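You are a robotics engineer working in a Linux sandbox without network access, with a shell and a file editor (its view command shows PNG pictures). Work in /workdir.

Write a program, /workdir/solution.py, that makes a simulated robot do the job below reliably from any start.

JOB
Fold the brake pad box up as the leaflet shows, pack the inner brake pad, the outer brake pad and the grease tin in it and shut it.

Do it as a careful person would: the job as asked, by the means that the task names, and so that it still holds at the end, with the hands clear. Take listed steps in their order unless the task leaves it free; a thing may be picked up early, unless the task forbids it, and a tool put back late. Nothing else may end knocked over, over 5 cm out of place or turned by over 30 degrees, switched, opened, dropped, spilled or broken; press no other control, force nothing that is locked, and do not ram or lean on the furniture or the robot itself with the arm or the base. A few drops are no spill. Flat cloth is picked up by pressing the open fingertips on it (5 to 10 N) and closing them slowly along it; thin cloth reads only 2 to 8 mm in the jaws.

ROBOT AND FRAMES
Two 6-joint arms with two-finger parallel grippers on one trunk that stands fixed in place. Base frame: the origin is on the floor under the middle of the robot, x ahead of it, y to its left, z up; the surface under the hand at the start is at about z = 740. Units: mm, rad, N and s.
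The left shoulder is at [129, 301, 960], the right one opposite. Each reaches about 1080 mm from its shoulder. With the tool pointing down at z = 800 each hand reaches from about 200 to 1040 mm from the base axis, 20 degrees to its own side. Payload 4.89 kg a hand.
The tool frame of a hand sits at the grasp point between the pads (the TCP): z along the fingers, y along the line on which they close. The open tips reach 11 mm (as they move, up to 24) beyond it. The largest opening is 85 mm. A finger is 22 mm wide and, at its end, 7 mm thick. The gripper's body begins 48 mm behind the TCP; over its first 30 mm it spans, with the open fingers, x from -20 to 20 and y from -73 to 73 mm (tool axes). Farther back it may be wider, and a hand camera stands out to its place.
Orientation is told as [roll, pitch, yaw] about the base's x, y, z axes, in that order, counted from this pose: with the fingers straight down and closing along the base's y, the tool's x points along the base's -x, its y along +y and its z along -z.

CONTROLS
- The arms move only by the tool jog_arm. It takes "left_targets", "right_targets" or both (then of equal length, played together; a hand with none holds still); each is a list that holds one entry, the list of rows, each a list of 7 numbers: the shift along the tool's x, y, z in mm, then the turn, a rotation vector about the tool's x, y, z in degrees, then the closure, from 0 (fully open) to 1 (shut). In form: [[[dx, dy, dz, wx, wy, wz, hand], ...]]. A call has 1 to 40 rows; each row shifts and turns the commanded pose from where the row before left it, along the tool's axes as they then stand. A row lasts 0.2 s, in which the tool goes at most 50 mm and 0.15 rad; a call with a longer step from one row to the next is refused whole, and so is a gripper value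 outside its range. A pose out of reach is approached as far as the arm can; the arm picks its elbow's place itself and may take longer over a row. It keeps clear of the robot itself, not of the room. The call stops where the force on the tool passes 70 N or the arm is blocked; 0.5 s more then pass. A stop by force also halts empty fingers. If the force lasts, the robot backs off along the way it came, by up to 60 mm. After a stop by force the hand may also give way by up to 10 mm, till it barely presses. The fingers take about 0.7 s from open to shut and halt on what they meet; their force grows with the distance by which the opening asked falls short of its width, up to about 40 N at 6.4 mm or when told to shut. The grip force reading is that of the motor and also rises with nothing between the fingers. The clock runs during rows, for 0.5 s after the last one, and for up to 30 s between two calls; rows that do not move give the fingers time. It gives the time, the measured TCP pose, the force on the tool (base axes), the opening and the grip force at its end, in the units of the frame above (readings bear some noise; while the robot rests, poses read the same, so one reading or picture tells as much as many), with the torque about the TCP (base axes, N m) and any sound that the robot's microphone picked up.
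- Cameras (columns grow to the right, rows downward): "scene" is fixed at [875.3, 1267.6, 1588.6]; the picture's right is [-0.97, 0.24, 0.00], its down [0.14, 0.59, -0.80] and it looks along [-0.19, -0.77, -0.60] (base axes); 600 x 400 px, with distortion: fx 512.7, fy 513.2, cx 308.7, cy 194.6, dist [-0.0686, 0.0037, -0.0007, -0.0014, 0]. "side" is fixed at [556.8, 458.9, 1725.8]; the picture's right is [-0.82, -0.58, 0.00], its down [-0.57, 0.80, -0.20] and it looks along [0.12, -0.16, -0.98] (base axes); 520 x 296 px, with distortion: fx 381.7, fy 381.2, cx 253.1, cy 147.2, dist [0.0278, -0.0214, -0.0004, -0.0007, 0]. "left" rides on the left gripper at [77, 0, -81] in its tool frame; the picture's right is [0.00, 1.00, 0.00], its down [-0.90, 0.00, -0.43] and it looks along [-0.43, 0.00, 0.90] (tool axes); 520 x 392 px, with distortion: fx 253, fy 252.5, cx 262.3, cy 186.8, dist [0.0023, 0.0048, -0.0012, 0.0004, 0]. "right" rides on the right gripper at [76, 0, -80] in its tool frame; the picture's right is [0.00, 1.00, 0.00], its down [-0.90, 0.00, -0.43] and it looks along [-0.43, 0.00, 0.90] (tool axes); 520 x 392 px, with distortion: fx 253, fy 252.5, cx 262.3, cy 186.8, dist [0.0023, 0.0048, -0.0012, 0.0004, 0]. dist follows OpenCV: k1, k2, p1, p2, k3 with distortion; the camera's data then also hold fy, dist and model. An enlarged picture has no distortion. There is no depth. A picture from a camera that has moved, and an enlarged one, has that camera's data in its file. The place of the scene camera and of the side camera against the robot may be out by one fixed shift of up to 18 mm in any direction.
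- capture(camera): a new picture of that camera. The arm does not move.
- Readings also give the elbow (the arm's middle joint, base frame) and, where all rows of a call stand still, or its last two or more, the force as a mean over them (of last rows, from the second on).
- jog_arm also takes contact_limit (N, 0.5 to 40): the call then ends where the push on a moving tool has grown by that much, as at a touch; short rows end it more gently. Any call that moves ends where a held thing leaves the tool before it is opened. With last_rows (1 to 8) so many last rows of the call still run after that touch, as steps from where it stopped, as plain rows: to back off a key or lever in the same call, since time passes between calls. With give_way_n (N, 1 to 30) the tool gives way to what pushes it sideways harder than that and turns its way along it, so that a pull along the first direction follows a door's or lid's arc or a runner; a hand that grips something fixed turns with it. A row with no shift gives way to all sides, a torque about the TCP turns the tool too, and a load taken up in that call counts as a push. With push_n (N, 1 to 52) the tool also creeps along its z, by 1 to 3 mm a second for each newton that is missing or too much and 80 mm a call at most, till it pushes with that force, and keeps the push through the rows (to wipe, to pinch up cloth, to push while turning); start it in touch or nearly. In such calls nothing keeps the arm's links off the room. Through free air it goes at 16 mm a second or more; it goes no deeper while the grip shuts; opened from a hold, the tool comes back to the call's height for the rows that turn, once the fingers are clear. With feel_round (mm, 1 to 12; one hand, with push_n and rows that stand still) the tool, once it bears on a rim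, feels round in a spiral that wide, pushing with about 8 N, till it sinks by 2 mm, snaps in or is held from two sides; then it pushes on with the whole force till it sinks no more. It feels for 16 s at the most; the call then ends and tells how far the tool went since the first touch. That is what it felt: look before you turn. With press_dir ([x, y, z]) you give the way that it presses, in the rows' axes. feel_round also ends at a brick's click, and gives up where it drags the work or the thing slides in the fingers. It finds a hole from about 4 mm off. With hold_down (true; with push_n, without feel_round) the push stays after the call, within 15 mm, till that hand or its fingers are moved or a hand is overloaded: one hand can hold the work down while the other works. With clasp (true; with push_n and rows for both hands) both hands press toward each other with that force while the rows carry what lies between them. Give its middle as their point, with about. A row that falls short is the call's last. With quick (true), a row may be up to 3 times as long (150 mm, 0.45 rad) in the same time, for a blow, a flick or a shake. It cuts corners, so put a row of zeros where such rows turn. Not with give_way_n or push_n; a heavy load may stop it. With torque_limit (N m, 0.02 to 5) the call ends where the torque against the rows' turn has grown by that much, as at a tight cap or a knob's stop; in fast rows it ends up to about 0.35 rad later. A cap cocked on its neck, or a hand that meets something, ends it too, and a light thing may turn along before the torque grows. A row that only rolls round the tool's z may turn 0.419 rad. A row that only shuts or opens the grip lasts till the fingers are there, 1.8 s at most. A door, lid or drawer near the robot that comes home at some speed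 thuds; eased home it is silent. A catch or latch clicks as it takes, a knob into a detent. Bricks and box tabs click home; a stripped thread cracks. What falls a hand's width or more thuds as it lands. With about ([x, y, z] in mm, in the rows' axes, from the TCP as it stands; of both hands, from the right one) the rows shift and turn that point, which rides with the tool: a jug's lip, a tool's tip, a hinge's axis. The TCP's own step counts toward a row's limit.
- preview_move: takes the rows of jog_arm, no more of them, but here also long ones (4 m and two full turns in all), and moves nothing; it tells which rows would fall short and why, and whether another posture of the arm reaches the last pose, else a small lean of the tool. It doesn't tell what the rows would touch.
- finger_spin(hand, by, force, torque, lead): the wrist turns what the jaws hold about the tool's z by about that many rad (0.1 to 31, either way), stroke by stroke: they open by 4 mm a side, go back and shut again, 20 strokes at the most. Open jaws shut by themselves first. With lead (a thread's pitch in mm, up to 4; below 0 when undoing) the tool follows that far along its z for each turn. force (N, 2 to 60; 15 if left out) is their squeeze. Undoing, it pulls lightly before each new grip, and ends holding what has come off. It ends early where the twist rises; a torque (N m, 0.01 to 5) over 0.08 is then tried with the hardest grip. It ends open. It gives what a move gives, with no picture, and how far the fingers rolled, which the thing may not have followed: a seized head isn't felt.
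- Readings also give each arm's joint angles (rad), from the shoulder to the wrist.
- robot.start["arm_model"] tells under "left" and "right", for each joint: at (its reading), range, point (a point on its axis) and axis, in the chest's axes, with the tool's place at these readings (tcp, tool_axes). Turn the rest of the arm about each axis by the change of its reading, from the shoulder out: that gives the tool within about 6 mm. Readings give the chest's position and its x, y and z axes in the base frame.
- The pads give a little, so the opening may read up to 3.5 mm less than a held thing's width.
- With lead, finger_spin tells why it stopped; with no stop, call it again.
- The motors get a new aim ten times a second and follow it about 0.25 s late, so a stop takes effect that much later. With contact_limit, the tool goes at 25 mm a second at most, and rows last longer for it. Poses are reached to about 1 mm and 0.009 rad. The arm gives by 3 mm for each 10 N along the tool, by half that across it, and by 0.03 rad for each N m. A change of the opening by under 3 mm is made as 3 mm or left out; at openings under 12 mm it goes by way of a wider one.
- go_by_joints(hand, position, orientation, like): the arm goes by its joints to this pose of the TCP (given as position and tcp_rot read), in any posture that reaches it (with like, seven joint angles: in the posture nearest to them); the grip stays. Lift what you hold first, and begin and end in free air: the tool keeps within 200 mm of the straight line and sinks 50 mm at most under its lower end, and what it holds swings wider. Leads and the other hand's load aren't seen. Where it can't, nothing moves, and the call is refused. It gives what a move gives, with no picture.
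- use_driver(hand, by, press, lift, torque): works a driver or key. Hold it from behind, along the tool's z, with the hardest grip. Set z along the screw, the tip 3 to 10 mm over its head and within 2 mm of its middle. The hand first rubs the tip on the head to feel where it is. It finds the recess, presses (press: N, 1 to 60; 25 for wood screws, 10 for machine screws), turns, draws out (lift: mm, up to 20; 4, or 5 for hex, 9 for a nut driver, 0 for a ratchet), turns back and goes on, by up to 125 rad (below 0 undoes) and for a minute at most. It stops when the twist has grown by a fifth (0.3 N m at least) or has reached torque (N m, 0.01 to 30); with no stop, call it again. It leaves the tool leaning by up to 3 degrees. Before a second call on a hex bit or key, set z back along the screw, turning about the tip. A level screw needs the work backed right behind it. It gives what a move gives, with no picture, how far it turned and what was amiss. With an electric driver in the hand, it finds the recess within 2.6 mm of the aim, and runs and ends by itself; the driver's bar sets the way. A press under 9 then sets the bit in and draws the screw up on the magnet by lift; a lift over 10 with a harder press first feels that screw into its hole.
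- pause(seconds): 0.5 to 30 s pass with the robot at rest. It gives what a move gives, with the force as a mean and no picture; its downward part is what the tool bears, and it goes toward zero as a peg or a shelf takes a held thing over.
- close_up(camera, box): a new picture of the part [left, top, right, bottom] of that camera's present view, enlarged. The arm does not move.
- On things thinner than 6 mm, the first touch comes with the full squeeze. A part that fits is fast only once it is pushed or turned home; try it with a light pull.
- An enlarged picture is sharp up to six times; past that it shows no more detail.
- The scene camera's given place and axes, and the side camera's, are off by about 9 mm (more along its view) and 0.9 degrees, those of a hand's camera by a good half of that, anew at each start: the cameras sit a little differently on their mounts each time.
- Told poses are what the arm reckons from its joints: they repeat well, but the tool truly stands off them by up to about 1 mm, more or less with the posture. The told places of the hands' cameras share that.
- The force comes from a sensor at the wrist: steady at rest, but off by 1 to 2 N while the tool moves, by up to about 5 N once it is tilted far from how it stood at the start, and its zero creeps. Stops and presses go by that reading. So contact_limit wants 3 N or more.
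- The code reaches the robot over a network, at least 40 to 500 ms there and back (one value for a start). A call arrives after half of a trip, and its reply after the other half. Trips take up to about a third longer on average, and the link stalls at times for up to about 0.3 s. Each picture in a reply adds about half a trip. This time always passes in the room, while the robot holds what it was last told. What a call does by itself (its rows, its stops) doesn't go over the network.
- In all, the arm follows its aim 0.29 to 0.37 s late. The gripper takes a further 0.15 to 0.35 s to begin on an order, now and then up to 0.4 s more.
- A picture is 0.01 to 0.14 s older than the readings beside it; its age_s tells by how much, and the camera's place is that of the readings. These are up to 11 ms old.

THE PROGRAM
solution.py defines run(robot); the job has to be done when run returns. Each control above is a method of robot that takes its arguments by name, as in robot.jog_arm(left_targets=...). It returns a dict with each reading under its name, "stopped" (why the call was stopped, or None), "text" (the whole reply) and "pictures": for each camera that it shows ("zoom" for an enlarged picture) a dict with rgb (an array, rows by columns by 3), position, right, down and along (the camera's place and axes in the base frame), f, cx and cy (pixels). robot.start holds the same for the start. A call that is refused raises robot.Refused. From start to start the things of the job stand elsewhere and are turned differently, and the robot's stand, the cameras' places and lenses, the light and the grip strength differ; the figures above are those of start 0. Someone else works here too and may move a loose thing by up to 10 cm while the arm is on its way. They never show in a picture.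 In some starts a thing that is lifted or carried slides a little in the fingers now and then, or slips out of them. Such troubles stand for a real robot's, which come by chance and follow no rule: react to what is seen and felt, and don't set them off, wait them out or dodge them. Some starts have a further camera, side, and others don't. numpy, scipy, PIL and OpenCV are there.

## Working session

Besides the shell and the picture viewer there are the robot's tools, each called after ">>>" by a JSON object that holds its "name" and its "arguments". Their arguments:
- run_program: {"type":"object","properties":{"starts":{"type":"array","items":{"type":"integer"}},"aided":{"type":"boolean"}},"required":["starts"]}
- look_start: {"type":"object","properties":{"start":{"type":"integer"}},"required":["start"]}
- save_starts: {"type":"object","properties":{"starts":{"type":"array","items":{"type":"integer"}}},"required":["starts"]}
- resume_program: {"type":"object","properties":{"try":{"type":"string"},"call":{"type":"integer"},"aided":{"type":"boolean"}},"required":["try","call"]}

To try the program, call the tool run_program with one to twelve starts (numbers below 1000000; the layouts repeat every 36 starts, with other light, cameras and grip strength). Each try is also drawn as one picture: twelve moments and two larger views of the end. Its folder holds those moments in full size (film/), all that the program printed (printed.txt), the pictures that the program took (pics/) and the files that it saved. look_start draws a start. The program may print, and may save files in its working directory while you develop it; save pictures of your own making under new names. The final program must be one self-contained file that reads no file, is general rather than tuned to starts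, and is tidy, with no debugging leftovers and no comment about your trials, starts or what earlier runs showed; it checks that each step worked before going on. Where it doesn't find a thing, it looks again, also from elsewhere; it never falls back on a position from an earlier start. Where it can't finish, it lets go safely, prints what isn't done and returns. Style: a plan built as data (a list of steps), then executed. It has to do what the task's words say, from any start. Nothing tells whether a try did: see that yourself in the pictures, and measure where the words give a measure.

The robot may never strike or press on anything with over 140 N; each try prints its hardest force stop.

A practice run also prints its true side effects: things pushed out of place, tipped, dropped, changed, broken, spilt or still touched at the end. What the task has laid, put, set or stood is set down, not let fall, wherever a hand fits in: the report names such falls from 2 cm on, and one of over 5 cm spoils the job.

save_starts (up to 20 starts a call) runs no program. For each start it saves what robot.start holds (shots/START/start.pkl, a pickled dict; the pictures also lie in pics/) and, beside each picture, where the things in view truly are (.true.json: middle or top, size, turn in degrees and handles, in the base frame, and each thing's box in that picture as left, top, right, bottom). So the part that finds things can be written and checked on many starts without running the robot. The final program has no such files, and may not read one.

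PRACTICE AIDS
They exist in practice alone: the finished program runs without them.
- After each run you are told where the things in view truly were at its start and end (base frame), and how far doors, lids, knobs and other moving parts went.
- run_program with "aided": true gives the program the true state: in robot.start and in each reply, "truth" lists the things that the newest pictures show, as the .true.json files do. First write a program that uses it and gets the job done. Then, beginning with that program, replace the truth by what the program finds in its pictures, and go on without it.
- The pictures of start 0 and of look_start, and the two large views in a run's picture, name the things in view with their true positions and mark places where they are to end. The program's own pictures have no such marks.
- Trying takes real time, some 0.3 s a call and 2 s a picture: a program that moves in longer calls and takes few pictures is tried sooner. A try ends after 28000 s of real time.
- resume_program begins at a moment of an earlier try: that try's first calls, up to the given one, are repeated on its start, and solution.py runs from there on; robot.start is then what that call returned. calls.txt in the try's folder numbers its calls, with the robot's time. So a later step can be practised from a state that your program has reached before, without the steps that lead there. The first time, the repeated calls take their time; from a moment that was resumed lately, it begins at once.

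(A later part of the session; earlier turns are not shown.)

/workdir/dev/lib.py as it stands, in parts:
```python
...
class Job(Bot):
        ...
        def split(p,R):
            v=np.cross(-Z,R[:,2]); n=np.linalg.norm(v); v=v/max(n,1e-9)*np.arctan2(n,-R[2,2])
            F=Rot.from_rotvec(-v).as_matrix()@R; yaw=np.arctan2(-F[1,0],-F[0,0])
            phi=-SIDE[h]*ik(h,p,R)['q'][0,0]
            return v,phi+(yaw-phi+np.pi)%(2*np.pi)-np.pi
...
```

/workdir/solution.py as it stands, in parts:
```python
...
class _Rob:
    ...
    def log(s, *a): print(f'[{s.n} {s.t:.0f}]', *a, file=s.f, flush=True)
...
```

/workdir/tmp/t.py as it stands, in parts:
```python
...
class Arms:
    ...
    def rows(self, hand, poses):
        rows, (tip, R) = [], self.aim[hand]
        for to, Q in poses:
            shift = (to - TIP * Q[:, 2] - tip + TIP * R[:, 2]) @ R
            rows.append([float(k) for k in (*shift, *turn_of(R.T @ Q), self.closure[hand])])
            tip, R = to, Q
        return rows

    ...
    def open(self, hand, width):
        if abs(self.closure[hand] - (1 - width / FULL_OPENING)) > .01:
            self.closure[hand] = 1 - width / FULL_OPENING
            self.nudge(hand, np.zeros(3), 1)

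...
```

```bash
cd /workdir; cat src/z_dev.py; cat lg.sh st.sh sm.sh; sed -n 290,325p src/g_job.py
```

```text
# ================================================================ DEV HOOK
import pickle as _pk, time as _time, traceback as _tb, base64 as _b64
np.set_printoptions(suppress=True, precision=1, linewidth=200)
_RESUME = None
_STOP = None
#@@
_N = {'left lid wing': 'left wing', 'right lid wing': 'right wing', 'lid flap': 'flap'}
class _Rob:
    def __init__(s, robot):
        s.r = robot; s.start = robot.start; s.Refused = robot.Refused; s.n = 0; s.t = robot.start['t']; s.truth = {}; s.f = open('log.txt', 'w'); s.caps = 0
        s.note(robot.start)
    def log(s, *a): print(f'[{s.n} {s.t:.0f}]', *a, file=s.f, flush=True)
    def note(s, r):
        s.t = r.get('t', s.t); s.fresh = set()
        for t in r.get('truth') or []:
            k = t['name'].replace('brake pad box ', ''); k = _N.get(k, k); s.truth[k] = t; s.fresh.add(k)
        for l in r.get('text', '').split('\n'):
            if 'sound' in l.lower() or 'heard' in l.lower(): s.log('SOUND', l)
    def __getattr__(s, name):
        def call(**kw):
            try: r = getattr(s.r, name)(**kw)
            except s.Refused as e: s.n += 1; s.log('REFUSED', e); raise
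            s.n += 1; s.note(r); return r
        return call
def _pl(p): return None if p is None else (p.origin.tolist(), float(p.yaw))
def _lp(p): return None if p is None else Place(np.array(p[0]), p[1])
def _state(j):
    r = j.room
    return dict(box=_pl(r.box), table=_pl(r.table), leaflet=_pl(r.leaflet), angles={k: float(v) for k, v in r.angles.items()}, things={k: _pl(v) for k, v in r.things.items()},
                cams={k: (c.error.tolist(), None if c.table_colour is None else c.table_colour.tolist()) for k, c in j.cameras.items()}, creased=list(j.creased), named=list(j.named), packed=list(j.packed), done=list(j.done),
                aim={h: (j.arms.aim[h][0].tolist(), j.arms.aim[h][1].tolist()) for h in HANDS}, closure={h: float(v) for h, v in j.arms.closure.items()}, zero={h: v.tolist() for h, v in j.arms.zero.items()}, n=j.robot.n)
def _load(j, d):
    r = j.room; r.box, r.table, r.leaflet = _lp(d['box']), _lp(d['table']), _lp(d['leaflet']); r.angles = d['angles']; r.things = {k: _lp(v) for k, v in d['things'].items()}
    j.cameras = {}
    for k, (e, c) in d['cams'].items():
        j.cameras[k] = Camera(5, .5) if k in HANDS else Camera(12, .9); j.cameras[k].error = np.array(e); j.cameras[k].table_colour = None if c is None else np.array(c, np.float32)
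    for h in HANDS: j.cameras[h].known = len(d['done']) > 2
    j.creased, j.named, j.packed, j.done = d['creased'], set(d['named']), d['packed'], d['done']
    j.arms.aim = {h: (np.array(a), np.array(b)) for h, (a, b) in d['aim'].items()}; j.arms.closure = d['closure']; j.arms.zero = {h: np.array(v) for h, v in d['zero'].items()}; j.robot.n = d['n']
def _truebox(R):
    t = R.truth.get('brake pad box')
    if not t: return None
    return Place(vec(*t['centre'][:2], 740), t['yaw'])
def _cmp(j):
    R, r = j.robot, j.room; t = _truebox(R); s = f'box {r.box.origin[:2]} {r.box.yaw:.1f}'
    if t: s += f' err {t.to_local(r.box.origin)[:2]} {wrap(r.box.yaw - t.yaw):.1f}'
    return s + ' | ' + ' '.join(f"{''.join(w[0] for w in k.split()) if ' ' in k else k}={r.angles[k]:.0f}" + (f"/{R.truth[k]['now']:.0f}" + '?' * (k not in R.fresh) if k in R.truth else '') for k in PANELS
                                if k in j.creased or abs(R.truth.get(k, {}).get('now', 0)) > 3)
def _wrap(cls, name, after=None, before=None):
    old = getattr(cls, name)
    def new(self, *a, **k):
        if before: before(self, *a, **k)
        out = old(self, *a, **k)
        if after: after(self, out, *a, **k)
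        return out
    setattr(cls, name, new)
def _cap(j, view, camera):
    R = j.robot; R.caps += 1; p = dict(view.picture); p['rgb'] = cv2.imencode('.png', p['rgb'])[1].tobytes()
    _pk.dump(dict(picture=p, camera=camera, state=_state(j), balls=[j.arms.posture(h).balls[0] for h in HANDS], truth={k: R.truth[k] for k in R.truth}, fresh=R.fresh, poses={h: j.arms.pose(h) for h in HANDS}), open(f'cap{R.n:03d}.pkl', 'wb'))
_wrap(Job, 'capture', _cap)
_wrap(Job, 'see_box', lambda j, out, *a, **k: j.robot.log(f'see share {_LAST[0].share:.2f} moved {out:.1f}', _cmp(j)))
def _thing(j, out, name):
    p, t = j.room.things[name], j.robot.truth.get(name)
    j.robot.log('thing', name, p.origin, round(p.yaw, 1), *(['err', p.origin[:2] - t['centre'][:2], round((p.yaw - t['yaw'] + 90) % 180 - 90, 1)] if t else []))
_wrap(Job, 'look_at_thing', _thing)
_wrap(Job, 'slide', None, lambda j, c, places, f: j.robot.log('slide', list(c), f, places[0].origin[:2], round(places[0].yaw), '->', places[-1].origin[:2], round(places[-1].yaw)))
_JOB = [None]; _LAST = [None]
def _play(a, out, paths, limit=None):
    j = _JOB[0]; b = j.room.box
    for h in paths:
        tip = a.pose(h)[0]
        if b is not None and tip[2] < 830: j.robot.log('    ', h, len(paths[h]), 'tip', b.to_local(tip), 'aim', b.to_local(a.aim[h][0]), 'push', a.push(h) @ b.axes, 'other', a.push(OTHER[h]) @ b.axes, f'w {a.opening(h):.0f}')
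_wrap(Arms, 'play', _play)
def _logged(name, show):
    old = globals()[name]
    def new(*a, **k):
        t0 = _time.process_time(); out = old(*a, **k); show(out, _time.process_time() - t0, *a); return out
    globals()[name] = new
def _sb(out, dt, *a): _LAST[0] = out; (out.share < .8 or dt > 4) and _JOB[0].robot.log(f'  sight_box share {out.share:.2f} cpu {dt:.1f}')
_logged('sight_box', _sb)
_logged('sight_thing', lambda out, dt, v, s, p: _JOB[0].robot.log(f'  sight_thing {out[0].origin} {out[0].yaw:.1f} score {out[1]:.2f} from {p.origin} {p.yaw:.1f}'))
_logged('read_label', lambda out, dt, *a: _JOB[0].robot.log('  label', out))
_logged('work_place', lambda out, dt, *a: _JOB[0].robot.log('  work_place', out, f'cpu {dt:.1f}'))
_init = Trouble.__init__
def _tr(self, *a):
    _init(self, *a); j = _JOB[0]
    if not j or 'changed by as much' in a[0] and 'probe' in [f.name for f in _tb.extract_stack()]: return
    j.robot.log('TROUBLE', a[0][:70], [f.name for f in _tb.extract_stack()[-7:-1] if f.name != 'new'])
    if 'fell short' in a[0] or 'stopped in' in a[0]:
        P = {h: j.arms.posture(h) for h in HANDS}
        j.robot.log('   why', [l[:200] for l in j.arms.reading['text'].split('\n') if ':' not in l[:28] and 'joints allow' not in l][:3], 'gap', between(P['left'].balls, P['right'].balls).round())
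        for h in HANDS: j.robot.log('   ', h, 'at', j.arms.pose(h)[0], 'local', j.room.box and j.room.box.to_local(j.arms.pose(h)[0]), 'z', j.arms.pose(h)[1][:, 2].round(2).tolist(), 'roll', P[h].roll.round(), 'slack', P[h].slack.round(), 'push', j.arms.push(h))
Trouble.__init__ = _tr
_jobinit = Job.__init__
def _ji(self, robot):
    _jobinit(self, robot); _JOB[0] = self
    if _RESUME: _load(self, _RESUME)
Job.__init__ = _ji
_carry = carry_out
class _Stop(Exception): pass
def carry_out(job, step):
    if step.name in job.done:
        job.done.remove(step.name); job.done.sort(key=[s.name for s in PLAN].index); return None
    i = [s.name for s in PLAN].index(step.name); R = job.robot
    if _STOP is not None and i > _STOP: raise _Stop
    _pk.dump(_state(job), open(f'state{i:02d}.pkl', 'wb')); R.log('=====', i, step.name)
    def do(job):
        try: _do(job)
        except Trouble: raise
        except Exception: R.log('BUG', _tb.format_exc()); print('BUG', _tb.format_exc()[-500:]); raise
    _do = step.do
    out = _carry(job, step._replace(do=do))
    if i == 0 and job.room.table: R.log('table', job.room.table, 'leaflet', job.room.leaflet, job.room.things, _cmp(job))
    if i == 2: R.log('cams', {h: job.cameras[h].error for h in HANDS}, _cmp(job))
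    return out
_run = run
def run(robot):
    R = _Rob(robot)
    try: _run(R)
    except _Stop: pass
    except Exception: R.log(_tb.format_exc()); print(_tb.format_exc()[-900:])
    R.log('END cpu', round(_time.process_time()))
#!/bin/bash
# lg.sh run[_startN] [from to]: the log without moves, or all of it between two calls
r=${1%%_*}; s=${1#*_}; [ "$s" = "$1" ] && s='*' || s=start$s
f=$(ls -d /workdir/runs/$(printf %03d $r)_$s | head -1)/log.txt
if [ -z "$2" ]; then grep -v '^\[[0-9 ]*\]      ' $f; else awk -v a=$2 -v b=$3 '{n=substr($1,2)+0} n>=a&&n<=b' $f; fi | sed 's/  */ /g; s/\[ /[/g; s/ \]/]/g; s/the commanded pose.*//; s/(the readings.*//' | cut -c1-${W:-230}
#!/bin/bash
# st.sh run_start step [lines]: the moves of a step
r=${1%%_*}; f=/workdir/runs/$(printf %03d $r)_start${1#*_}/log.txt
awk -v s="===== $2 " 'index($0,"=====")&&on{exit} index($0,s){on=1} on' $f | sed 's/  */ /g; s/\[ /[/g; s/ \]/]/g; s/ w 0$//; s/^\[\([0-9]*\) [0-9]*\]/\1/; s/ left / L/; s/ right / R/; s/ other.*//; s/ tip//; s/ push//' | cut -c1-${W:-150} | tail -n +${4:-1} | head -${3:-40}
#!/bin/bash
# sm.sh run: troubles and the last sighting of each start
for d in /workdir/runs/$(printf %03d $1)_*; do echo "== $(basename $d)"; grep -E "TROUBLE|why|Traceback|Error|REFUSED|END|SOUND.*(thud|crack)" $d/log.txt | sed 's/  */ /g; s/\[ /[/g' | cut -c1-${W:-200} | head -${N:-12}; grep "see share" $d/log.txt | tail -1 | sed 's/  */ /g' | cut -c1-260; done
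        for step in PLAN:
            if step.fold and step.name not in self.done:
                choosers.append(Chooser(step.fold, angles))
                angles.update(step.leaves)
        return choosers

    def make_room(self):
        """Slide the box to where both hands reach all that is left to do, and clear the table around it."""
        room, choosers, slides = self.room, self.choosers(), 0
        for _ in range(14):
            goal = work_place(room, choosers, 2 + 2 * slides, [0] if self.creased else range(-45, 46, 15))
            slid, turned = way_of_box(room.box, goal)
            card = card_points(room.angles)
            swept = np.concatenate([place.to_base(card[card[:, 2] < 25][::2]) for place in slid + turned])
            fingers = goal.to_base(footing(choosers))
            shift, turn = np.linalg.norm(goal.origin - room.box.origin), abs(wrap(goal.yaw - room.box.yaw))
            in_way = [name for name, thing in room.things.items()
                      if nearest(thing_balls(name, thing), fingers) < 43
                      or nearest(thing_balls(name, thing), swept) < (35 if shift or turn else 20)]
            if in_way:
                name = max(in_way, key=lambda name: best_grasp(room, name, room.things[name]))
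                self.clear_away(name, np.concatenate([points + radius * heading(t) for t in range(0, 360, 60)
                                                      for points, radius in ((swept[::2], 25), (fingers, 34))]))
            elif shift or turn:
                self.slide_box(*((slid[:8], False) if shift > 30 or not turn else (turned, True)))
                slides += shift < 175
            else:
                return
        raise Trouble("the box doesn't get to its place")

    def slide_box(self, places, turning):
        """The fingers creep on the card as they draw it, so they go farther than the box is to."""
        room, start, end = self.room, places[0], places[-1]
        beyond = start.moved(*(OVERDRAW * (end.origin - start.origin))[:2], OVERDRAW * (end.yaw - start.yaw))
        drawn = way_of_box(start, beyond)[turning]
        self.slide(box_presses(room, drawn, turning, self.packed), drawn, 30 if self.packed else 15)
```

```bash
cd /workdir; ./st.sh 85_46 7 90
```

```text
206 ===== 7 fold up the front wall and roll it over the ears
207 R10 [-3. 30.1 65.4] aim [-2.8 29. 65.4] [-0.4 -0.1 -0.1]
208 R3 [-3.1 28.7 65.3] aim [-2.8 29. 65.4] [-0.8 -0.3 0.]
209 R7 [-3. 28.4 15.9] aim [-2.8 29. 15.4] [-0.1 0.1 0.]
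210 R4 [-2.8 28.4 8.4] aim [-2.8 29. 7.4] [0. 0. -0.5]
211 R2 [-2.5 28.2 7.2] aim [-2.8 29. -0.4] [1.3 -3. -16.8]
212 R1 [-2.5 28.2 7.3] aim [-2.8 29. 0.6] [0.6 -2. -13.6]
214 see share 0.98 moved 2.0 box [631.8 -73.4] 104.0 err [-0.4 0.3] -0.0 | ls=94/92 lfe=91/86 lbe=90/88 rs=94/92 rfe=89/87 rbe=88/87
215 L36 [-0.1 -181.3 58.2] aim [0. -181. 57.] [-0.4 -0.4 -0.4]
216 L3 [0.1 -181.5 57.] aim [0. -181. 57.] [-0.2 -0.7 0.3]
217 L6 [-0. -181.7 12.2] aim [0. -181. 12.] [-0.3 0.7 -0.5]
218 R5 [-0.7 27.7 6.5] aim [-1.9 32. -15.7] [-0.8 0.7 -46.9]
219 R1 [-0.7 27.7 6.5] aim [-1.8 29.5 -13.8] [0.8 -3.6 -44.5]
220 L7 [0.2 -180.8 -0.1] aim [0.5 -180.4 -2.7] [-0.7 1.5 -3.9]
221 L8 [0. -175.9 0.] aim [0.9 -173.7 -5.5] [-0.3 5.2 -8.5]
222 L4 [0.1 -175.6 0.2] aim [-1.6 -166.2 -5.5] [0.1 24.1 -6.6]
223 L2 [0. -175.5 0.1] aim [-1.2 -170.1 -2.5] [-1.8 15.3 -2.8]
224 L1 [0. -175.5 0.1] aim [-0.4 -169.2 -3.8] [0.7 16.4 -4.1]
225 L11 [0.5 -174.1 13.7] aim [0.8 -169.4 11.6] [3.6 12.9 -0.4]
226 L18 [1.4 -153.9 34.6] aim [1.7 -154.4 34.6] [-0.3 1.1 -0.2]
228 L4 [1.2 -185.3 36.5] aim [1.2 -186. 36.6] [0. 0.2 -0.4]
231 L83 [-0.4 -34.1 4.1] aim [0. -32.5 4.5] [0. 0.5 -0.3]
232 R2 [-0.4 28. 6.5] aim [-1.4 35.7 -17.9] [1.3 9.5 -49.7]
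233 L2 [-0.9 -35.2 4.4] aim [-0.1 -35. 4.7] [-0.4 0.8 -0.4]
234 L2 [-0.5 -37.7 4.9] aim [-0.1 -37.6 4.9] [-0.5 0.8 -0.4]
235 L2 [-0.4 -40.4 4.8] aim [-0.1 -40.1 5.1] [-0. 0.3 0.]
236 L2 [-0.7 -43. 4.7] aim [-0.1 -42.6 5.] [-0.2 0.4 0.]
237 L2 [-0.9 -45.4 4.9] aim [-0.1 -45.1 5.] [-0.3 0.5 0.]
238 L2 [-0.8 -47.8 4.6] aim [-0.1 -47.6 5.] [-0.2 0.4 -0.4]
238 TROUBLE the inner wall has slipped from the finger ['carry_out', 'do', '<lambda>', 'crease', 'perform', 'shove']
239 L8 [-0.7 -47.2 85.4] aim [-0.8 -47.8 85.] [-0.1 0.7 0.]
240 R14 [0.3 27.6 84.5] aim [-0.3 28.4 85.] [-0.5 -0.3 0.2]
243 see share 0.98 moved 2.4 box [631.4 -71.2] 104.1 err [0.7 -0.5] 0.1 | fw=1/0 wt=4/0? iw=31/36? ls=94/92 lfe=91/86 lbe=90/88 rs=94/92 rfe=89/87? rb
244 R10 [-2.8 28.5 65.6] aim [-2.8 29. 65.4] [0.2 0.3 0.5]
245 R3 [-2.6 28.5 65.6] aim [-2.8 29. 65.4] [-0. 0.3 0.1]
246 R7 [-2.4 28.2 15.] aim [-2.8 29. 15.4] [-0.4 0.1 -0.3]
247 R4 [-2.5 28.1 8.1] aim [-2.8 29. 7.4] [0.1 0.4 -1.5]
248 R2 [-2.6 28.2 7.1] aim [-2.8 29. 0.1] [1.2 -2.1 -15.9]
250 see share 0.98 moved 1.9 box [630.7 -73.1] 104.1 err [-1. 0.5] 0.1 | fw=1/0 wt=4/0 iw=31/36? ls=94/92 lfe=91/86 lbe=90/88 rs=94/92 rfe=89/87 rbe=8
251 L36 [0.5 -183.6 75.] aim [-0. -183. 75.] [-0. 0.3 -0.3]
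252 L3 [0.4 -183.4 75.4] aim [-0. -183. 75.] [-0.6 0.7 -0.3]
253 L6 [0.1 -183.2 29.5] aim [-0. -183. 30.] [0.6 -0.5 -0.4]
256 L82 [0.1 -33. 4.9] aim [-0. -32. 4.5] [0.4 -0. -0.2]
257 R6 [-0.8 27.6 7.] aim [-1.6 37.5 -18.7] [-0.6 14.7 -50.4]
258 R1 [-0.8 27.6 7.] aim [-1.5 35.4 -16.7] [0.9 10.5 -48.3]
259 L2 [0.1 -35. 5.3] aim [-0. -34.5 4.7] [0.2 -0.7 -0.3]
260 L2 [0.2 -37.4 4.8] aim [-0.1 -37.1 4.9] [0.4 -0.6 0.]
261 L2 [0.2 -39.9 5.4] aim [-0.1 -39.6 5.] [0.4 -0.5 0.1]
262 L2 [0.3 -42.2 4.8] aim [-0.1 -42.1 5.] [0.6 -1. 0.3]
263 L2 [0.2 -44.8 5.4] aim [-0.1 -44.6 4.9] [0.3 -0.9 0.4]
264 L2 [0.4 -47.1 4.9] aim [-0.1 -47.1 4.7] [0. -0.6 -0.1]
264 TROUBLE the inner wall has slipped from the finger ['carry_out', 'do', '<lambda>', 'crease', 'perform', 'shove']
265 L8 [1.3 -46.5 84.7] aim [0.4 -47.1 85.] [-0.1 -0.3 0.5]
266 R14 [-0.9 27.7 85.7] aim [-0.8 28.1 85.] [0. -0.2 0.4]
269 see share 0.98 moved 2.1 box [630.3 -71.1] 104.1 err [1.1 0.4] 0.1 | fw=49/49 wt=3/3 iw=56/57 ls=94/91 lfe=91/88 lbe=90/88 rs=94/92? rfe=89/88? rb
270 R20 [-29. 36.5 65.] aim [-29. 37.2 65.4] [0.1 -0.4 0.2]
271 R3 [-29.4 36.5 65.2] aim [-29. 37.2 65.4] [0.4 -0.5 0.4]
272 R7 [-28.5 37.6 15.4] aim [-29. 37.2 15.4] [-0. -0.6 -0.1]
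273 R4 [-29.4 36.7 10.4] aim [-29. 37.2 7.4] [-0. -0.9 -8.8]
274 R1 [-29.5 35.9 9.8] aim [-29. 37.2 4.6] [-0.3 -0.8 -11.3]
275 R1 [-30.4 36.2 7.6] aim [-29. 37.2 2.9] [1.3 0.4 -9.7]
276 R1 [-30.4 36.1 7.2] aim [-29. 37.2 0.6] [2.4 -1.3 -15.6]
278 see share 1.00 moved 1.7 box [630.4 -72.6] 104.2 err [-0.4 0.7] 0.2 | fw=49/49 wt=3/3 iw=56/57 ls=94/80 lfe=91/86 lbe=90/88 rs=94/92 rfe=89/88 rbe
279 L12 [0.3 -148.6 75.2] aim [0. -150. 75.] [0.5 -0.6 -0.1]
280 L3 [-0.1 -150.4 74.6] aim [0. -150. 75.] [0.3 -0.3 -0.2]
281 L6 [-0.1 -150.6 30.] aim [0. -150. 30.] [0. 0.1 0.1]
282 R2 [-28.6 35.9 6.7] aim [-27.9 39.5 -6.] [-0.7 1.6 -30.4]
284 TROUBLE stopped in row 20 (left hand): the force on the tool passed its limit ['<lambda>', 'crease', 'perform', 'go', 'play']
284 why ['stopped in row 20 (left hand): the force on the tool passed its limit at 74 N (the readings are from after the stop); the commanded pose is 
284 Lat [676.9 -63.3 790.] local [-2.4 -47.4 50.] z [0.07, 0.01, -1.0] roll [-44.] slack [294.] [-1.7 -1.8 -4.9]
284 Rat [600.2 -109.5 747.5] local [-28.4 38.3 7.5] z [-0.12, 0.48, -0.87] roll [-56.] slack [316.] [3.4 -1.1 -6.1]
285 L4 [-2. -47.9 83.1] aim [-2.4 -47.4 85.] [0.3 0.1 0.9]
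286 R8 [-29.8 37.3 83.] aim [-28.6 37.9 85.] [-0.1 -0.4 0.3]
289 see share 1.00 moved 5.4 box [628.1 -71.2] 105.5 err [0.8 -0.3] 0.5 | fw=44/53? wt=14/14 iw=70/57 ls=94/80 lfe=91/86? lbe=90/88 rs=94/91 rfe=89/90
291 L14 [29.4 36. 67.1] aim [29. 37.2 65.4] [-0.1 -0.4 0.4]
292 L3 [27.9 37.6 65.1] aim [29. 37.2 65.4] [-0.3 -0. 0.4]
293 L7 [27.7 37.7 16.1] aim [29. 37.2 15.4] [0.6 0.3 -1.]
294 L4 [28.2 37.2 11.2] aim [29. 37.2 7.4] [1.4 -2.2 -9.6]
295 L1 [28.3 36.6 10.9] aim [29. 37.2 4.4] [1.2 -2.9 -13.8]
297 see share 0.92 moved 1.1 box [627.8 -71.9] 105.4 err [0.1 0.2] 0.4 | fw=44/53 wt=14/14 iw=70/57 ls=94/80 lfe=91/86 lbe=90/88 rs=94/91 rfe=89/90 rb
298 R12 [-1. -151.6 75.8] aim [0. -150. 75.] [0.8 0.5 -1.]
299 R3 [0.5 -149.9 75.5] aim [0. -150. 75.] [0.8 0.1 -1.3]
300 R6 [-0.2 -149.4 30.8] aim [0. -150. 30.] [-0.1 0.1 0.3]
301 L3 [31. 36.6 6.4] aim [30.8 39.2 -4.4] [-2.6 2.7 -23.4]
302 L1 [31. 36.6 6.4] aim [32.6 38.7 -7.9] [0.8 0.7 -30.1]
304 R61 [0. -32. 28.9] aim [-0. -32. 4.5] [2.5 -14. -50.6]
305 L4 [31.2 39.9 6.7] aim [33.8 48.4 -19.9] [1.1 16.2 -49.9]
306 L1 [31.2 39.9 6.6] aim [33.5 45.3 -17.9] [-0.5 8.6 -48.1]
307 R4 [0.1 -32.1 28.8] aim [0.1 -35.6 7.7] [1.9 -20.5 -47.3]
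308 R4 [0.6 -35. 29.] aim [0.2 -39.3 11.] [3. -22.1 -40.2]
```

```bash
cd /workdir; cat > tmp/liftstat.py <<'EOF'
import glob,re,sys
import numpy as np
lo=int(sys.argv[1])
for d in sorted(glob.glob('runs/*_start*')):
    if int(d.split('/')[1][:3])<lo: continue
    try: L=open(d+'/log.txt').read().split('\n')
    except: continue
    on=False; rows=[]
    for l in L:
        if '=====' in l: on='===== 7 ' in l
        m=re.match(r'\[\d+ \d+\]\s+(left|right) (\d+) tip \[(.*?)\] aim \[(.*?)\] push \[(.*?)\] other \[(.*?)\]',l)
        if on and m: rows.append((m[1],int(m[2]),*[np.array(m[i].split(),float) for i in (3,4,5,6)]))
    for i in range(1,len(rows)-1):
        if rows[i][1]==11 and rows[i+1][1]==18:
            a,b,c=rows[i-1],rows[i],rows[i+1]
            print(d[5:].replace('_start','_'),a[0][0],f'0: y{a[2][1]:.1f} z{a[2][2]:.1f} F{a[4][1]:.0f},{a[4][2]:.0f} | 20: dy{b[2][1]-a[2][1]:.1f} z{b[2][2]:.1f} F{b[4][1]:.0f},{b[4][2]:.0f} | 56: dy{c[2][1]-a[2][1]:.1f} z{c[2][2]:.1f} F{c[4][1]:.1f},{c[4][2]:.1f}')
EOF
python tmp/liftstat.py 74
```

```text
074_13 r 0: y-175.6 z-0.4 F16,-4 | 20: dy1.3 z12.8 F14,-0 | 56: dy18.0 z36.9 F7.4,-3.5
074_15 l 0: y-175.8 z-0.1 F16,-5 | 20: dy1.6 z13.9 F12,-1 | 56: dy17.7 z37.8 F9.0,-4.7
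074_16 r 0: y-176.2 z0.0 F16,-5 | 20: dy1.3 z13.2 F11,-0 | 56: dy17.4 z37.5 F10.6,-6.4
074_17 l 0: y-176.1 z0.4 F16,-3 | 20: dy1.5 z15.3 F12,-1 | 56: dy18.2 z38.9 F8.0,-4.2
074_18 l 0: y-176.1 z-0.3 F16,-5 | 20: dy1.5 z13.7 F14,-1 | 56: dy18.8 z37.8 F8.7,-4.0
074_19 l 0: y-176.0 z0.2 F17,-4 | 20: dy1.7 z14.7 F14,-1 | 56: dy18.1 z38.2 F9.4,-4.9
074_20 r 0: y-175.8 z0.2 F17,-4 | 20: dy1.3 z13.7 F12,-0 | 56: dy17.3 z37.3 F9.5,-5.5
074_21 r 0: y-176.6 z0.0 F17,-5 | 20: dy1.2 z12.4 F11,-0 | 56: dy17.3 z37.1 F12.3,-7.0
075_22 l 0: y-175.8 z0.4 F16,-5 | 20: dy1.5 z13.1 F12,-1 | 56: dy17.5 z37.7 F8.8,-4.9
075_24 l 0: y-175.1 z-0.2 F17,-3 | 20: dy1.8 z14.0 F12,-1 | 56: dy18.3 z38.2 F7.7,-3.8
075_25 r 0: y-175.1 z0.3 F18,-4 | 20: dy1.3 z13.1 F12,0 | 56: dy19.5 z36.5 F6.1,-2.4
075_26 l 0: y-174.8 z0.1 F18,-4 | 20: dy1.6 z13.9 F14,-0 | 56: dy18.6 z38.4 F8.2,-3.8
075_27 l 0: y-176.2 z-0.1 F16,-4 | 20: dy1.4 z13.8 F11,-0 | 56: dy17.2 z38.0 F8.3,-3.7
075_28 l 0: y-174.8 z0.6 F18,-4 | 20: dy1.9 z15.1 F13,-1 | 56: dy18.3 z38.6 F7.8,-4.3
075_29 l 0: y-175.6 z0.1 F17,-3 | 20: dy1.9 z14.0 F13,-1 | 56: dy19.0 z38.5 F8.2,-3.9
075_30 l 0: y-176.2 z0.1 F18,-3 | 20: dy2.2 z14.6 F12,-1 | 56: dy18.7 z39.1 F8.8,-3.7
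076_3 r 0: y-176.3 z-0.2 F18,-5 | 20: dy1.1 z11.7 F12,-1 | 56: dy18.0 z35.2 F8.1,-3.8
076_31 l 0: y-176.1 z-0.1 F16,-4 | 20: dy1.8 z12.8 F12,-0 | 56: dy17.8 z37.2 F8.6,-3.7
076_32 l 0: y-176.2 z0.4 F16,-3 | 20: dy1.6 z14.4 F14,-0 | 56: dy18.5 z38.6 F8.2,-3.5
076_33 l 0: y-175.8 z-0.1 F15,-2 | 20: dy1.6 z14.7 F11,-0 | 56: dy18.3 z38.3 F9.3,-5.9
076_34 l 0: y-175.6 z0.4 F16,-4 | 20: dy1.6 z14.0 F13,-0 | 56: dy17.8 z37.8 F9.2,-4.9
076_35 r 0: y-175.2 z-0.5 F16,-5 | 20: dy1.3 z11.4 F12,-1 | 56: dy17.7 z35.4 F8.4,-4.2
076_7 l 0: y-176.9 z0.1 F16,-4 | 20: dy1.9 z13.9 F13,-1 | 56: dy18.6 z38.1 F9.1,-4.7
076_9 l 0: y-175.4 z-0.2 F16,-3 | 20: dy1.5 z12.9 F13,-1 | 56: dy18.7 z37.1 F7.7,-4.1
082_0 l 0: y-175.5 z0.0 F18,-4 | 20: dy2.0 z14.3 F15,-1 | 56: dy19.6 z37.6 F7.2,-3.6
082_26 l 0: y-175.1 z0.1 F16,-4 | 20: dy1.6 z14.6 F13,-2 | 56: dy18.4 z38.6 F8.2,-4.0
082_27 l 0: y-176.1 z0.1 F16,-5 | 20: dy1.3 z12.7 F12,0 | 56: dy17.0 z36.9 F8.5,-3.9
082_3 r 0: y-176.4 z-0.4 F17,-3 | 20: dy1.4 z12.8 F11,-0 | 56: dy17.3 z36.7 F10.7,-5.5
082_31 l 0: y-175.9 z0.0 F16,-3 | 20: dy1.7 z14.7 F13,-1 | 56: dy17.7 z38.7 F7.8,-3.8
082_33 l 0: y-175.9 z0.0 F17,-6 | 20: dy1.5 z13.7 F13,-1 | 56: dy18.7 z37.9 F7.4,-3.1
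082_35 r 0: y-175.2 z-0.8 F17,-4 | 20: dy1.4 z11.3 F13,-1 | 56: dy17.2 z36.4 F11.7,-7.8
082_8 l 0: y-175.8 z0.5 F18,-6 | 20: dy1.7 z14.5 F14,-0 | 56: dy18.9 z38.6 F10.3,-5.9
085_36 l 0: y-175.0 z0.2 F18,-5 | 20: dy1.8 z13.6 F15,-1 | 56: dy19.3 z38.4 F9.6,-6.3
085_37 l 0: y-177.1 z-0.8 F18,-4 | 20: dy1.5 z13.9 F13,-1 | 56: dy18.7 z38.0 F8.3,-4.0
085_38 l 0: y-176.5 z0.6 F18,-4 | 20: dy2.1 z15.4 F14,-1 | 56: dy19.6 z38.1 F7.1,-3.7
085_40 r 0: y-175.9 z0.1 F18,-4 | 20: dy1.4 z13.0 F12,-1 | 56: dy18.1 z36.7 F8.4,-5.6
085_41 l 0: y-175.4 z0.1 F17,-3 | 20: dy1.3 z13.8 F12,-0 | 56: dy17.4 z37.9 F8.2,-3.8
085_42 r 0: y-175.9 z0.0 F17,-4 | 20: dy1.2 z12.9 F11,0 | 56: dy16.4 z36.9 F10.9,-6.3
085_46 l 0: y-175.5 z0.1 F16,-4 | 20: dy1.4 z13.7 F13,-0 | 56: dy21.6 z34.6 F1.1,-0.2
085_47 l 0: y-175.1 z0.1 F18,-4 | 20: dy1.9 z13.8 F16,-1 | 56: dy19.5 z37.5 F8.0,-4.7
085_48 r 0: y-175.5 z0.1 F18,-5 | 20: dy1.3 z13.7 F10,-1 | 56: dy17.2 z37.4 F8.6,-5.4
085_59 l 0: y-176.1 z-0.2 F17,-3 | 20: dy1.6 z14.4 F13,-1 | 56: dy18.2 z38.5 F7.7,-2.8
085_62 l 0: y-175.4 z0.3 F18,-4 | 20: dy1.9 z14.7 F14,-1 | 56: dy19.7 z39.2 F8.7,-5.7
085_68 l 0: y-175.8 z1.0 F18,-3 | 20: dy1.9 z15.5 F12,-1 | 56: dy21.0 z36.5 F0.1,-0.5
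```

```bash
cd /workdir; grep -n "class Chooser" -A75 src/e_plan.py; grep -n "FINGER\b.*=\|^TIP\|ROW_TURN =" src/a_base.py src/b_box.py src/e_plan.py | head; grep -n "def compliance" -B3 -A16 src/e_plan.py
```

```text
242:class Chooser:
243-    """The ways to make one fold from these angles: which hand works, and how the other holds."""
244-
245-    def __init__(self, fold_, angles):
246-        self.ways = []
247-        card = np.concatenate([card_points({**angles, **stage}) for stage in [{}] + fold_.stages])
248-        card = np.concatenate([-100 * Z[None], card[card[:, 2] > 8]])
249-        tips, Rs = stack([resting_on(vec(x, y, CARD), R) for x, y in fold_.spots for R, _ in PRESS_AXES])
250-        cost = np.tile([cost for _, cost in PRESS_AXES], len(fold_.spots))
251-        balls, radii = gripper_balls(tips, Rs), GRIPPER[:, 3]
252-        free = from_card(balls, card)
253-        for R in fold_.facings:
254-            actions = fold_.actions(R, angles)
255-            poses = key_poses(moves_of(actions))
256-            worker = gripper_balls(*poses).reshape(-1, 3)
257-            room = np.minimum(3 * free, gaps(balls, radii, worker, np.tile(radii, len(poses[0]))) + 8)
258-            keep = np.flatnonzero(room > 5)
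259-            keep = keep[np.argsort(cost[keep] - np.minimum(room[keep], ENOUGH), kind='stable')]
260-            self.ways.append((actions, poses, tips[keep], Rs[keep], cost[keep], room[keep]))
261-
262-    def best(self, room, place, but=(), tried=()):
263-        """(margin, working hand, its actions, the holding hand's pose in the box frame)
264-
265-        Of ways with about the same margin, one that hasn't been tried is taken.
266-        """
267-        best, top = (-np.inf, None, None, None), -np.inf
268-        for (actions, poses, tips, Rs, cost, free), hand in itertools.product(self.ways, HANDS):
269-            spare, worker = room.margin(hand, *place.pose(poses), but)
270-            limit = min(spare.min(), ENOUGH)
271-            cost = (cost + 8 * min(tried.count((hand, tuple(actions[0].R[:, 0]))), 2)
272-                    + cramped(hand, place.to_base(actions[0].tip)))
273-            if limit - 2 <= top:
274-                continue
275-            held, holder = room.margin(OTHER[hand], *place.pose((tips, Rs)), but)
276-            bound = np.minimum(np.minimum(held, free), limit)
277-            order = np.argsort(cost - bound, kind='stable')
278-            for i in range(0, len(order), 24):
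279-                some = order[i:i + 24]
280-                if bound[some[0]] - cost[some[0]] <= top:
281-                    break
282-                margin = np.minimum(bound[some], between(holder[some], worker))
283-                k = np.argmax(margin - cost[some])
284-                if margin[k] - cost[some[k]] > top:
285-                    top, best = margin[k] - cost[some[k]], (margin[k], hand, actions, (tips[some[k]], Rs[some[k]]))
286-        return best
287-
288-
289-class Shutter:
290-    """The two ways to share out the shutting between the hands."""
291-    swing = key_poses([LID_WAIT] + LID_SWING + LID_TUCK)
292-    tuck = key_poses([FLAP_WAIT] + BACKSTOP + FLAP_TUCK)
293-    ways = [(None, swing), (None, tuck)]
294-
295-    def best(self, room, place, but=(), tried=()):
296-        """(margin, the hand that swings the lid)"""
297-        margins = []
298-        for hand in HANDS:
299-            a, swinger = room.margin(hand, *place.pose(self.swing), but)
300-            b, tucker = room.margin(OTHER[hand], *place.pose(self.tuck), but)
301-            margins.append((min(a.min(), b.min(), between(swinger, tucker).min() + 5, ENOUGH), hand))
302-        return max(margins)
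303-
304-
305-def footing(choosers):
306-    """The points of the box frame at which fingers work low over the table."""
307-    tips = np.concatenate([way[1][0] for chooser in choosers for way in chooser.ways])
308-    return tips[tips[:, 2] < 30]
309-
310-
311-def way_of_box(start, goal):
312-    """Places that the box passes: it slides, then it turns."""
313-    shift, turn = goal.origin - start.origin, wrap(goal.yaw - start.yaw)
314-    slid = [start.moved(*(k * shift)[:2]) for k in np.linspace(0, 1, int(np.linalg.norm(shift) / 25) + 2)]
315-    return slid, [slid[-1].moved(0, 0, k * turn) for k in np.linspace(0, 1, int(abs(turn) / 5) + 2)]
316-
317-
src/a_base.py:23:TIP = 24.
src/a_base.py:24:FINGER = 11.
src/e_plan.py:80:ROW_SHIFT, ROW_TURN = 45, 7.5
```

```bash
cd /workdir; ./st.sh 85_47 3 22; ./st.sh 85_47 8 22; ./st.sh 85_47 10 22;  ./st.sh 85_47 11 22
```

```text
96 ===== 3 fold up the Lside
98 L10 [41.1 25.4 60.8] aim [40. 24.2 61.3] [1.6 -1.5 0.4]
99 L3 [39.8 23.7 61.5] aim [40. 24.2 61.3] [0.9 -1.1 0.7]
100 L7 [39.8 23.7 11.3] aim [40. 24.2 11.3] [0.4 -0.6 -0.4]
101 L4 [39.8 23.6 5.1] aim [40. 24.2 3.3] [-0.6 -0.8 -5.]
102 L2 [39.7 23.6 4.8] aim [40. 24.2 -1.2] [-1.4 -2.5 -14.3]
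104 see share 0.98 moved 0.8 box [582.6 170.9] 93.4 err [-1.1 0.5] 0.4 | 
105 R26 [-151.4 -0.7 56.4] aim [-151.5 0. 57.] [-0.2 0.3 0.6]
106 R3 [-151.6 -0.1 57.1] aim [-151.5 0. 57.] [0. 0.4 0.5]
107 R6 [-152. -0.2 12.5] aim [-151.5 0. 12.] [-0.1 -0.2 -0.4]
108 L4 [40.2 23.1 4.4] aim [40.3 30. -15.1] [-4.1 6.2 -45.5]
109 L1 [40.2 23.2 4.3] aim [40.1 27.3 -13.8] [-5.6 -1. -44.8]
110 R7 [-152.1 1.3 -0.7] aim [-151.8 0.7 -2.1] [0. 0.3 -3.3]
111 R7 [-146.1 1.6 -0.6] aim [-146.2 1.4 -4.3] [1.3 -0.2 -8.1]
112 R5 [-144.6 1.7 -0.3] aim [-137.4 1.6 -0.5] [16.4 0.1 -1.1]
113 R1 [-144.5 1.6 -0.3] aim [-136.2 2.2 -1.7] [20. -1.1 -3.3]
114 R19 [-139.1 1.3 19.9] aim [-130.5 3.9 17.6] [20.9 3.6 -5.]
115 R8 [-132.2 1.3 30.1] aim [-126.1 2.8 27.3] [14.4 0.6 -7.2]
117 R4 [-152.1 0.2 28.6] aim [-152.2 0.6 28.7] [-0.1 -0.1 -0.1]
119 R41 [-70.5 -0.4 12.6] aim [-70.2 4.2 1.2] [4.8 6.4 -20.7]
120 R1 [-70.3 -0.4 12.3] aim [-70.2 4.2 -0.2] [5.4 5.6 -23.7]
122 R11 [-115.8 -0. 44.7] aim [-115.5 0. 45.] [-0.2 0. -0.2]
257 ===== 8 fold the lid's Lwing
259 L12 [31.2 158.6 62.] aim [29.7 160. 62.9] [0.2 -0.6 -0.5]
260 L3 [30.1 159.5 63.5] aim [29.7 160. 62.9] [0.2 -1.1 -0.1]
261 L7 [29.9 159.4 13.] aim [29.7 160. 12.9] [-0.1 0.2 -0.2]
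262 L4 [29.8 159.3 6.6] aim [29.7 160. 4.9] [0.1 -0.3 -5.3]
263 L1 [29.9 159.3 6.3] aim [29.7 160. 1.5] [0.2 -1.9 -14.8]
265 see share 0.95 moved 1.5 box [590.8 172.1] 94.1 err [-0. -0.8] 0.1 | fw=89/89? wt=90/90? iw=90/89 ls=93/92 lfe=89/90? lbe=91/88 rs=94/92 rfe=89/90
266 R7 [-137.9 201.7 56.8] aim [-138.7 200. 57.] [-0.6 -1.1 1.3]
267 R3 [-138. 199.8 57.] aim [-138.7 200. 57.] [-0.8 -1.4 1.3]
268 R6 [-138. 199.8 11.5] aim [-138.7 200. 12.] [0.1 0.1 0.1]
269 L4 [30.1 160.7 5.9] aim [28.4 166.4 -9.3] [-5.4 6.7 -41.6]
270 L1 [30.1 160.6 5.9] aim [28.7 163.8 -9.6] [-4.2 -1.9 -43.9]
271 R7 [-138.7 200.1 -0.5] aim [-139.1 200.6 -1.8] [-0.1 1.2 -1.8]
272 R1 [-138.7 200.1 -0.5] aim [-139.1 200.6 -2.7] [0.1 1.9 -4.5]
273 R7 [-132.7 200. -0.4] aim [-133.5 201.2 -4.5] [1.6 -0.6 -8.8]
274 R5 [-132.5 200.1 -0.5] aim [-125.6 200.4 -0.8] [20.9 0.4 -5.1]
275 R19 [-128.6 201.3 14.3] aim [-121.5 201.9 14.5] [22.1 0.6 -2.3]
276 R8 [-122.2 201.2 24.] aim [-118.2 201.5 22.1] [14.4 -1.5 -6.1]
278 R3 [-140.2 200. 22.3] aim [-140.7 200. 22.4] [-0.2 0.4 0.3]
280 R42 [-67.1 200.6 5.9] aim [-68.2 202. 0.3] [0.1 0.2 -11.1]
281 R1 [-67.1 200.6 5.8] aim [-68.2 202. -1.1] [1.3 -0.6 -15.3]
283 R29 [-59.2 198.9 50.2] aim [-58.8 200. 50.] [-0. -0.6 0.4]
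319 ===== 10 fold the lid's flap
321 L24 [1.2 159.7 62.9] aim [0. 159.5 64.5] [-1.1 1.1 -0.5]
322 L3 [0.5 159.7 65.1] aim [0. 159.5 64.5] [-1.3 1.3 -0.6]
323 L7 [0.3 159. 15.] aim [0. 159.5 14.5] [0.2 -0.5 0.1]
324 L4 [0. 158.7 8.] aim [0. 159.5 6.5] [0.4 -1.4 -5.4]
325 L1 [0.1 158.8 7.9] aim [0. 159.5 3.4] [-0.1 -3.3 -12.3]
326 L1 [0.1 158.7 7.8] aim [0. 159.5 2.5] [-0.4 -4.1 -16.1]
328 see share 0.99 moved 0.3 box [592.7 173.2] 94.1 err [0.3 0.3] 0.1 | fw=89/89? wt=90/90 iw=90/89 ls=93/91 lfe=89/90? lbe=91/88 lw=97/95 rs=94/92 rf
329 R14 [0.5 305.2 57.] aim [-0. 306.5 57.] [-0.7 -0.5 0.4]
330 R3 [0.8 306.5 57.5] aim [-0. 306.5 57.] [-1. -0.4 0.4]
331 R6 [0.3 306.5 12.2] aim [-0. 306.5 12.] [0.5 -0. -0.2]
332 L4 [0.2 158.3 7.1] aim [1.1 165.7 -8.] [0.2 6.7 -43.]
333 R7 [0.5 306.9 -0.6] aim [-0.6 307. -1.9] [-0.1 -1.6 -2.1]
334 R1 [0.4 306.8 -0.7] aim [-0.6 307. -2.8] [0.3 0.4 -4.6]
335 R7 [0.4 301. -0.4] aim [-1.2 301.4 -4.8] [-1.4 -1.4 -8.8]
336 R6 [0.3 301.1 -0.3] aim [-0.4 291.9 -0.5] [-1.2 -24.1 -3.5]
337 R1 [0.3 301. -0.3] aim [-0. 293.8 -1.1] [-0.2 -19.7 -4.8]
338 R19 [0.3 297.7 14.3] aim [-1.6 290.1 13.7] [-3. -20.3 -2.8]
339 R8 [0.4 292.2 23.] aim [-1.1 287.6 21.2] [-1.2 -13.4 -4.4]
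341 R3 [0.8 310.7 22.3] aim [0.4 310.4 21.7] [0.3 0.3 0.1]
342 R31 [0.4 305.3 32.6] aim [0. 305.5 32.] [0.2 -0.1 0.]
344 L4 [0.1 158.3 7.8] aim [-0.5 158.3 5.8] [-0.4 -3.8 -6.7]
347 ===== 11 crease the lid
348 L8 [-8.7 -23.3 61.] aim [-7.6 -22.4 61.3] [1.4 -2.6 0.4]
349 L3 [-7.3 -22.5 60.8] aim [-7.6 -22.4 61.3] [0.8 -1.6 0.7]
350 L7 [-7.2 -22.1 10.5] aim [-7.6 -22.4 11.3] [-0.2 0.1 -0.9]
351 L4 [-7.4 -22.3 4.7] aim [-7.6 -22.4 3.3] [-0.1 -1.6 -6.1]
352 L2 [-7.4 -22.3 4.4] aim [-7.6 -22.4 -0.8] [-0.9 -4.9 -15.7]
354 see share 1.00 moved 0.6 box [593.1 173.4] 94.2 err [0.4 0.9] 0.2 | fw=89/89 wt=90/90 iw=90/89 flap=52/50? ls=93/91 lfe=89/90 lbe=91/88 lw=97/95? 
355 R14 [0.2 292.4 57.2] aim [-0. 293.5 57.] [-0.1 -0.8 0.3]
356 R3 [-0. 293.3 57.5] aim [-0. 293.5 57.] [-0.2 -0.5 -0.2]
357 R6 [0.1 293.3 12.5] aim [-0. 293.5 12.] [0.4 -0.2 0.2]
358 L5 [-7.8 -22.5 4.] aim [-7. -13.5 -15.7] [3.1 11. -45.1]
359 L1 [-7.8 -22.5 4.1] aim [-8. -16.1 -14.4] [-1.6 5.2 -45.1]
360 R7 [-1.2 294.2 -0.6] aim [-0.6 294. -1.9] [0.1 -1.7 -2.5]
361 R1 [-1.2 294.2 -0.6] aim [-0.6 294. -2.7] [0.2 -0. -4.4]
362 R12 [-0.3 268. -0.6] aim [-1.1 268.4 -4.6] [-0.9 -0.8 -7.9]
363 R4 [-0.4 267.6 -0.4] aim [-0.5 263. -1.4] [1.9 -13.1 -4.2]
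364 R1 [-0.4 267.6 -0.4] aim [-1.2 263.9 -1.8] [-1.3 -10.3 -2.9]
365 R1 [-0.5 267.6 -0.4] aim [-0.9 263.7 -2.1] [-1.1 -10.5 -2.9]
366 R1 [-0.5 267.6 -0.5] aim [-0.6 263.6 -2.4] [-0.7 -10.8 -5.1]
367 R21 [-0.2 260.6 44.4] aim [-0.9 256.9 44.1] [-0.1 -9.7 -1.8]
373 L6 [-8.2 -24. 4.6] aim [-9. -25.2 4.9] [-0.5 -2.2 -5.1]
374 L5 [-8.3 -24.7 63.4] aim [-9. -25.2 64.9] [-0.2 -0.4 -0.2]
```

```bash
cd /workdir; cat > tmp/liftstat2.py <<'EOF'
import glob,re,sys,collections
import numpy as np
S=collections.defaultdict(list)
for d in sorted(glob.glob('runs/*_start*')):
    if int(d.split('/')[1][:3])<74: continue
    try: L=open(d+'/log.txt').read().split('\n')
    except: continue
    rows=[]; st=None
    for l in L:
        m=re.search(r'===== (\d+) ',l)
        if m: st=int(m[1])
        m=re.match(r'\[\d+ \d+\]\s+(left|right) (\d+) tip \[(.*?)\] aim \[(.*?)\] push \[(.*?)\] other \[(.*?)\]',l)
        if m: rows.append((st,int(m[2]),*[np.array(m[i].split(),float) for i in (3,4,5,6)]))
    for i in range(1,len(rows)-1):
        a,b=rows[i],rows[i+1]
        if a[0] in (3,4,8,9,10) and a[1]==19 and b[1]==8 and a[2][2]<30:
            k=0 if a[0]!=10 else 1
            S[a[0]].append((abs(a[4][k]),abs(b[4][k]),d[5:]))
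        if a[0]==11 and a[1]>=15 and 30<a[2][2]<55 and abs(a[4][1])>2:
            S[11].append((abs(a[4][1]),abs(b[4][1]),d[5:]))
for k,v in S.items():
    print(k,len(v),'rise',np.sort([x[0] for x in v])[[0,1,2,-1]],'rest',np.sort([x[1] for x in v])[[0,1,2,-1]],[x[2] for x in v if x[1]<6][:5])
EOF
python tmp/liftstat2.py; ./lg.sh 85_47 367 373
```

```text
3 44 rise [16.4 17.9 18.4 25.5] rest [ 9.8  9.9 10.2 14.9] []
4 44 rise [16.6 16.8 17.4 23.1] rest [10.  10.  10.3 14. ] []
8 42 rise [17.8 18.1 19.  24.8] rest [ 0.2  9.6 10.3 15.4] ['075_start25']
9 42 rise [16.5 17.9 17.9 28.7] rest [10.4 11.3 11.6 16.5] []
10 42 rise [16.  17.2 17.8 26.6] rest [10.9 11.  11.5 15.2] []
11 42 rise [ 8.6  8.8  9.1 13.4] rest [0.  0.1 0.1 2.5] ['074_start13', '074_start15', '074_start16', '074_start17', '074_start18']
[367 999] right 21 tip [-0.2 260.6 44.4] aim [-0.9 256.9 44.1] push [-0.1 -9.7 -1.8] other [-0.8 5.8 -44.2] w 0
[373 1020] left 6 tip [-8.2 -24. 4.6] aim [-9. -25.2 4.9] push [-0.5 -2.2 -5.1] other [-0.7 -0.2 0.5] w 0
```

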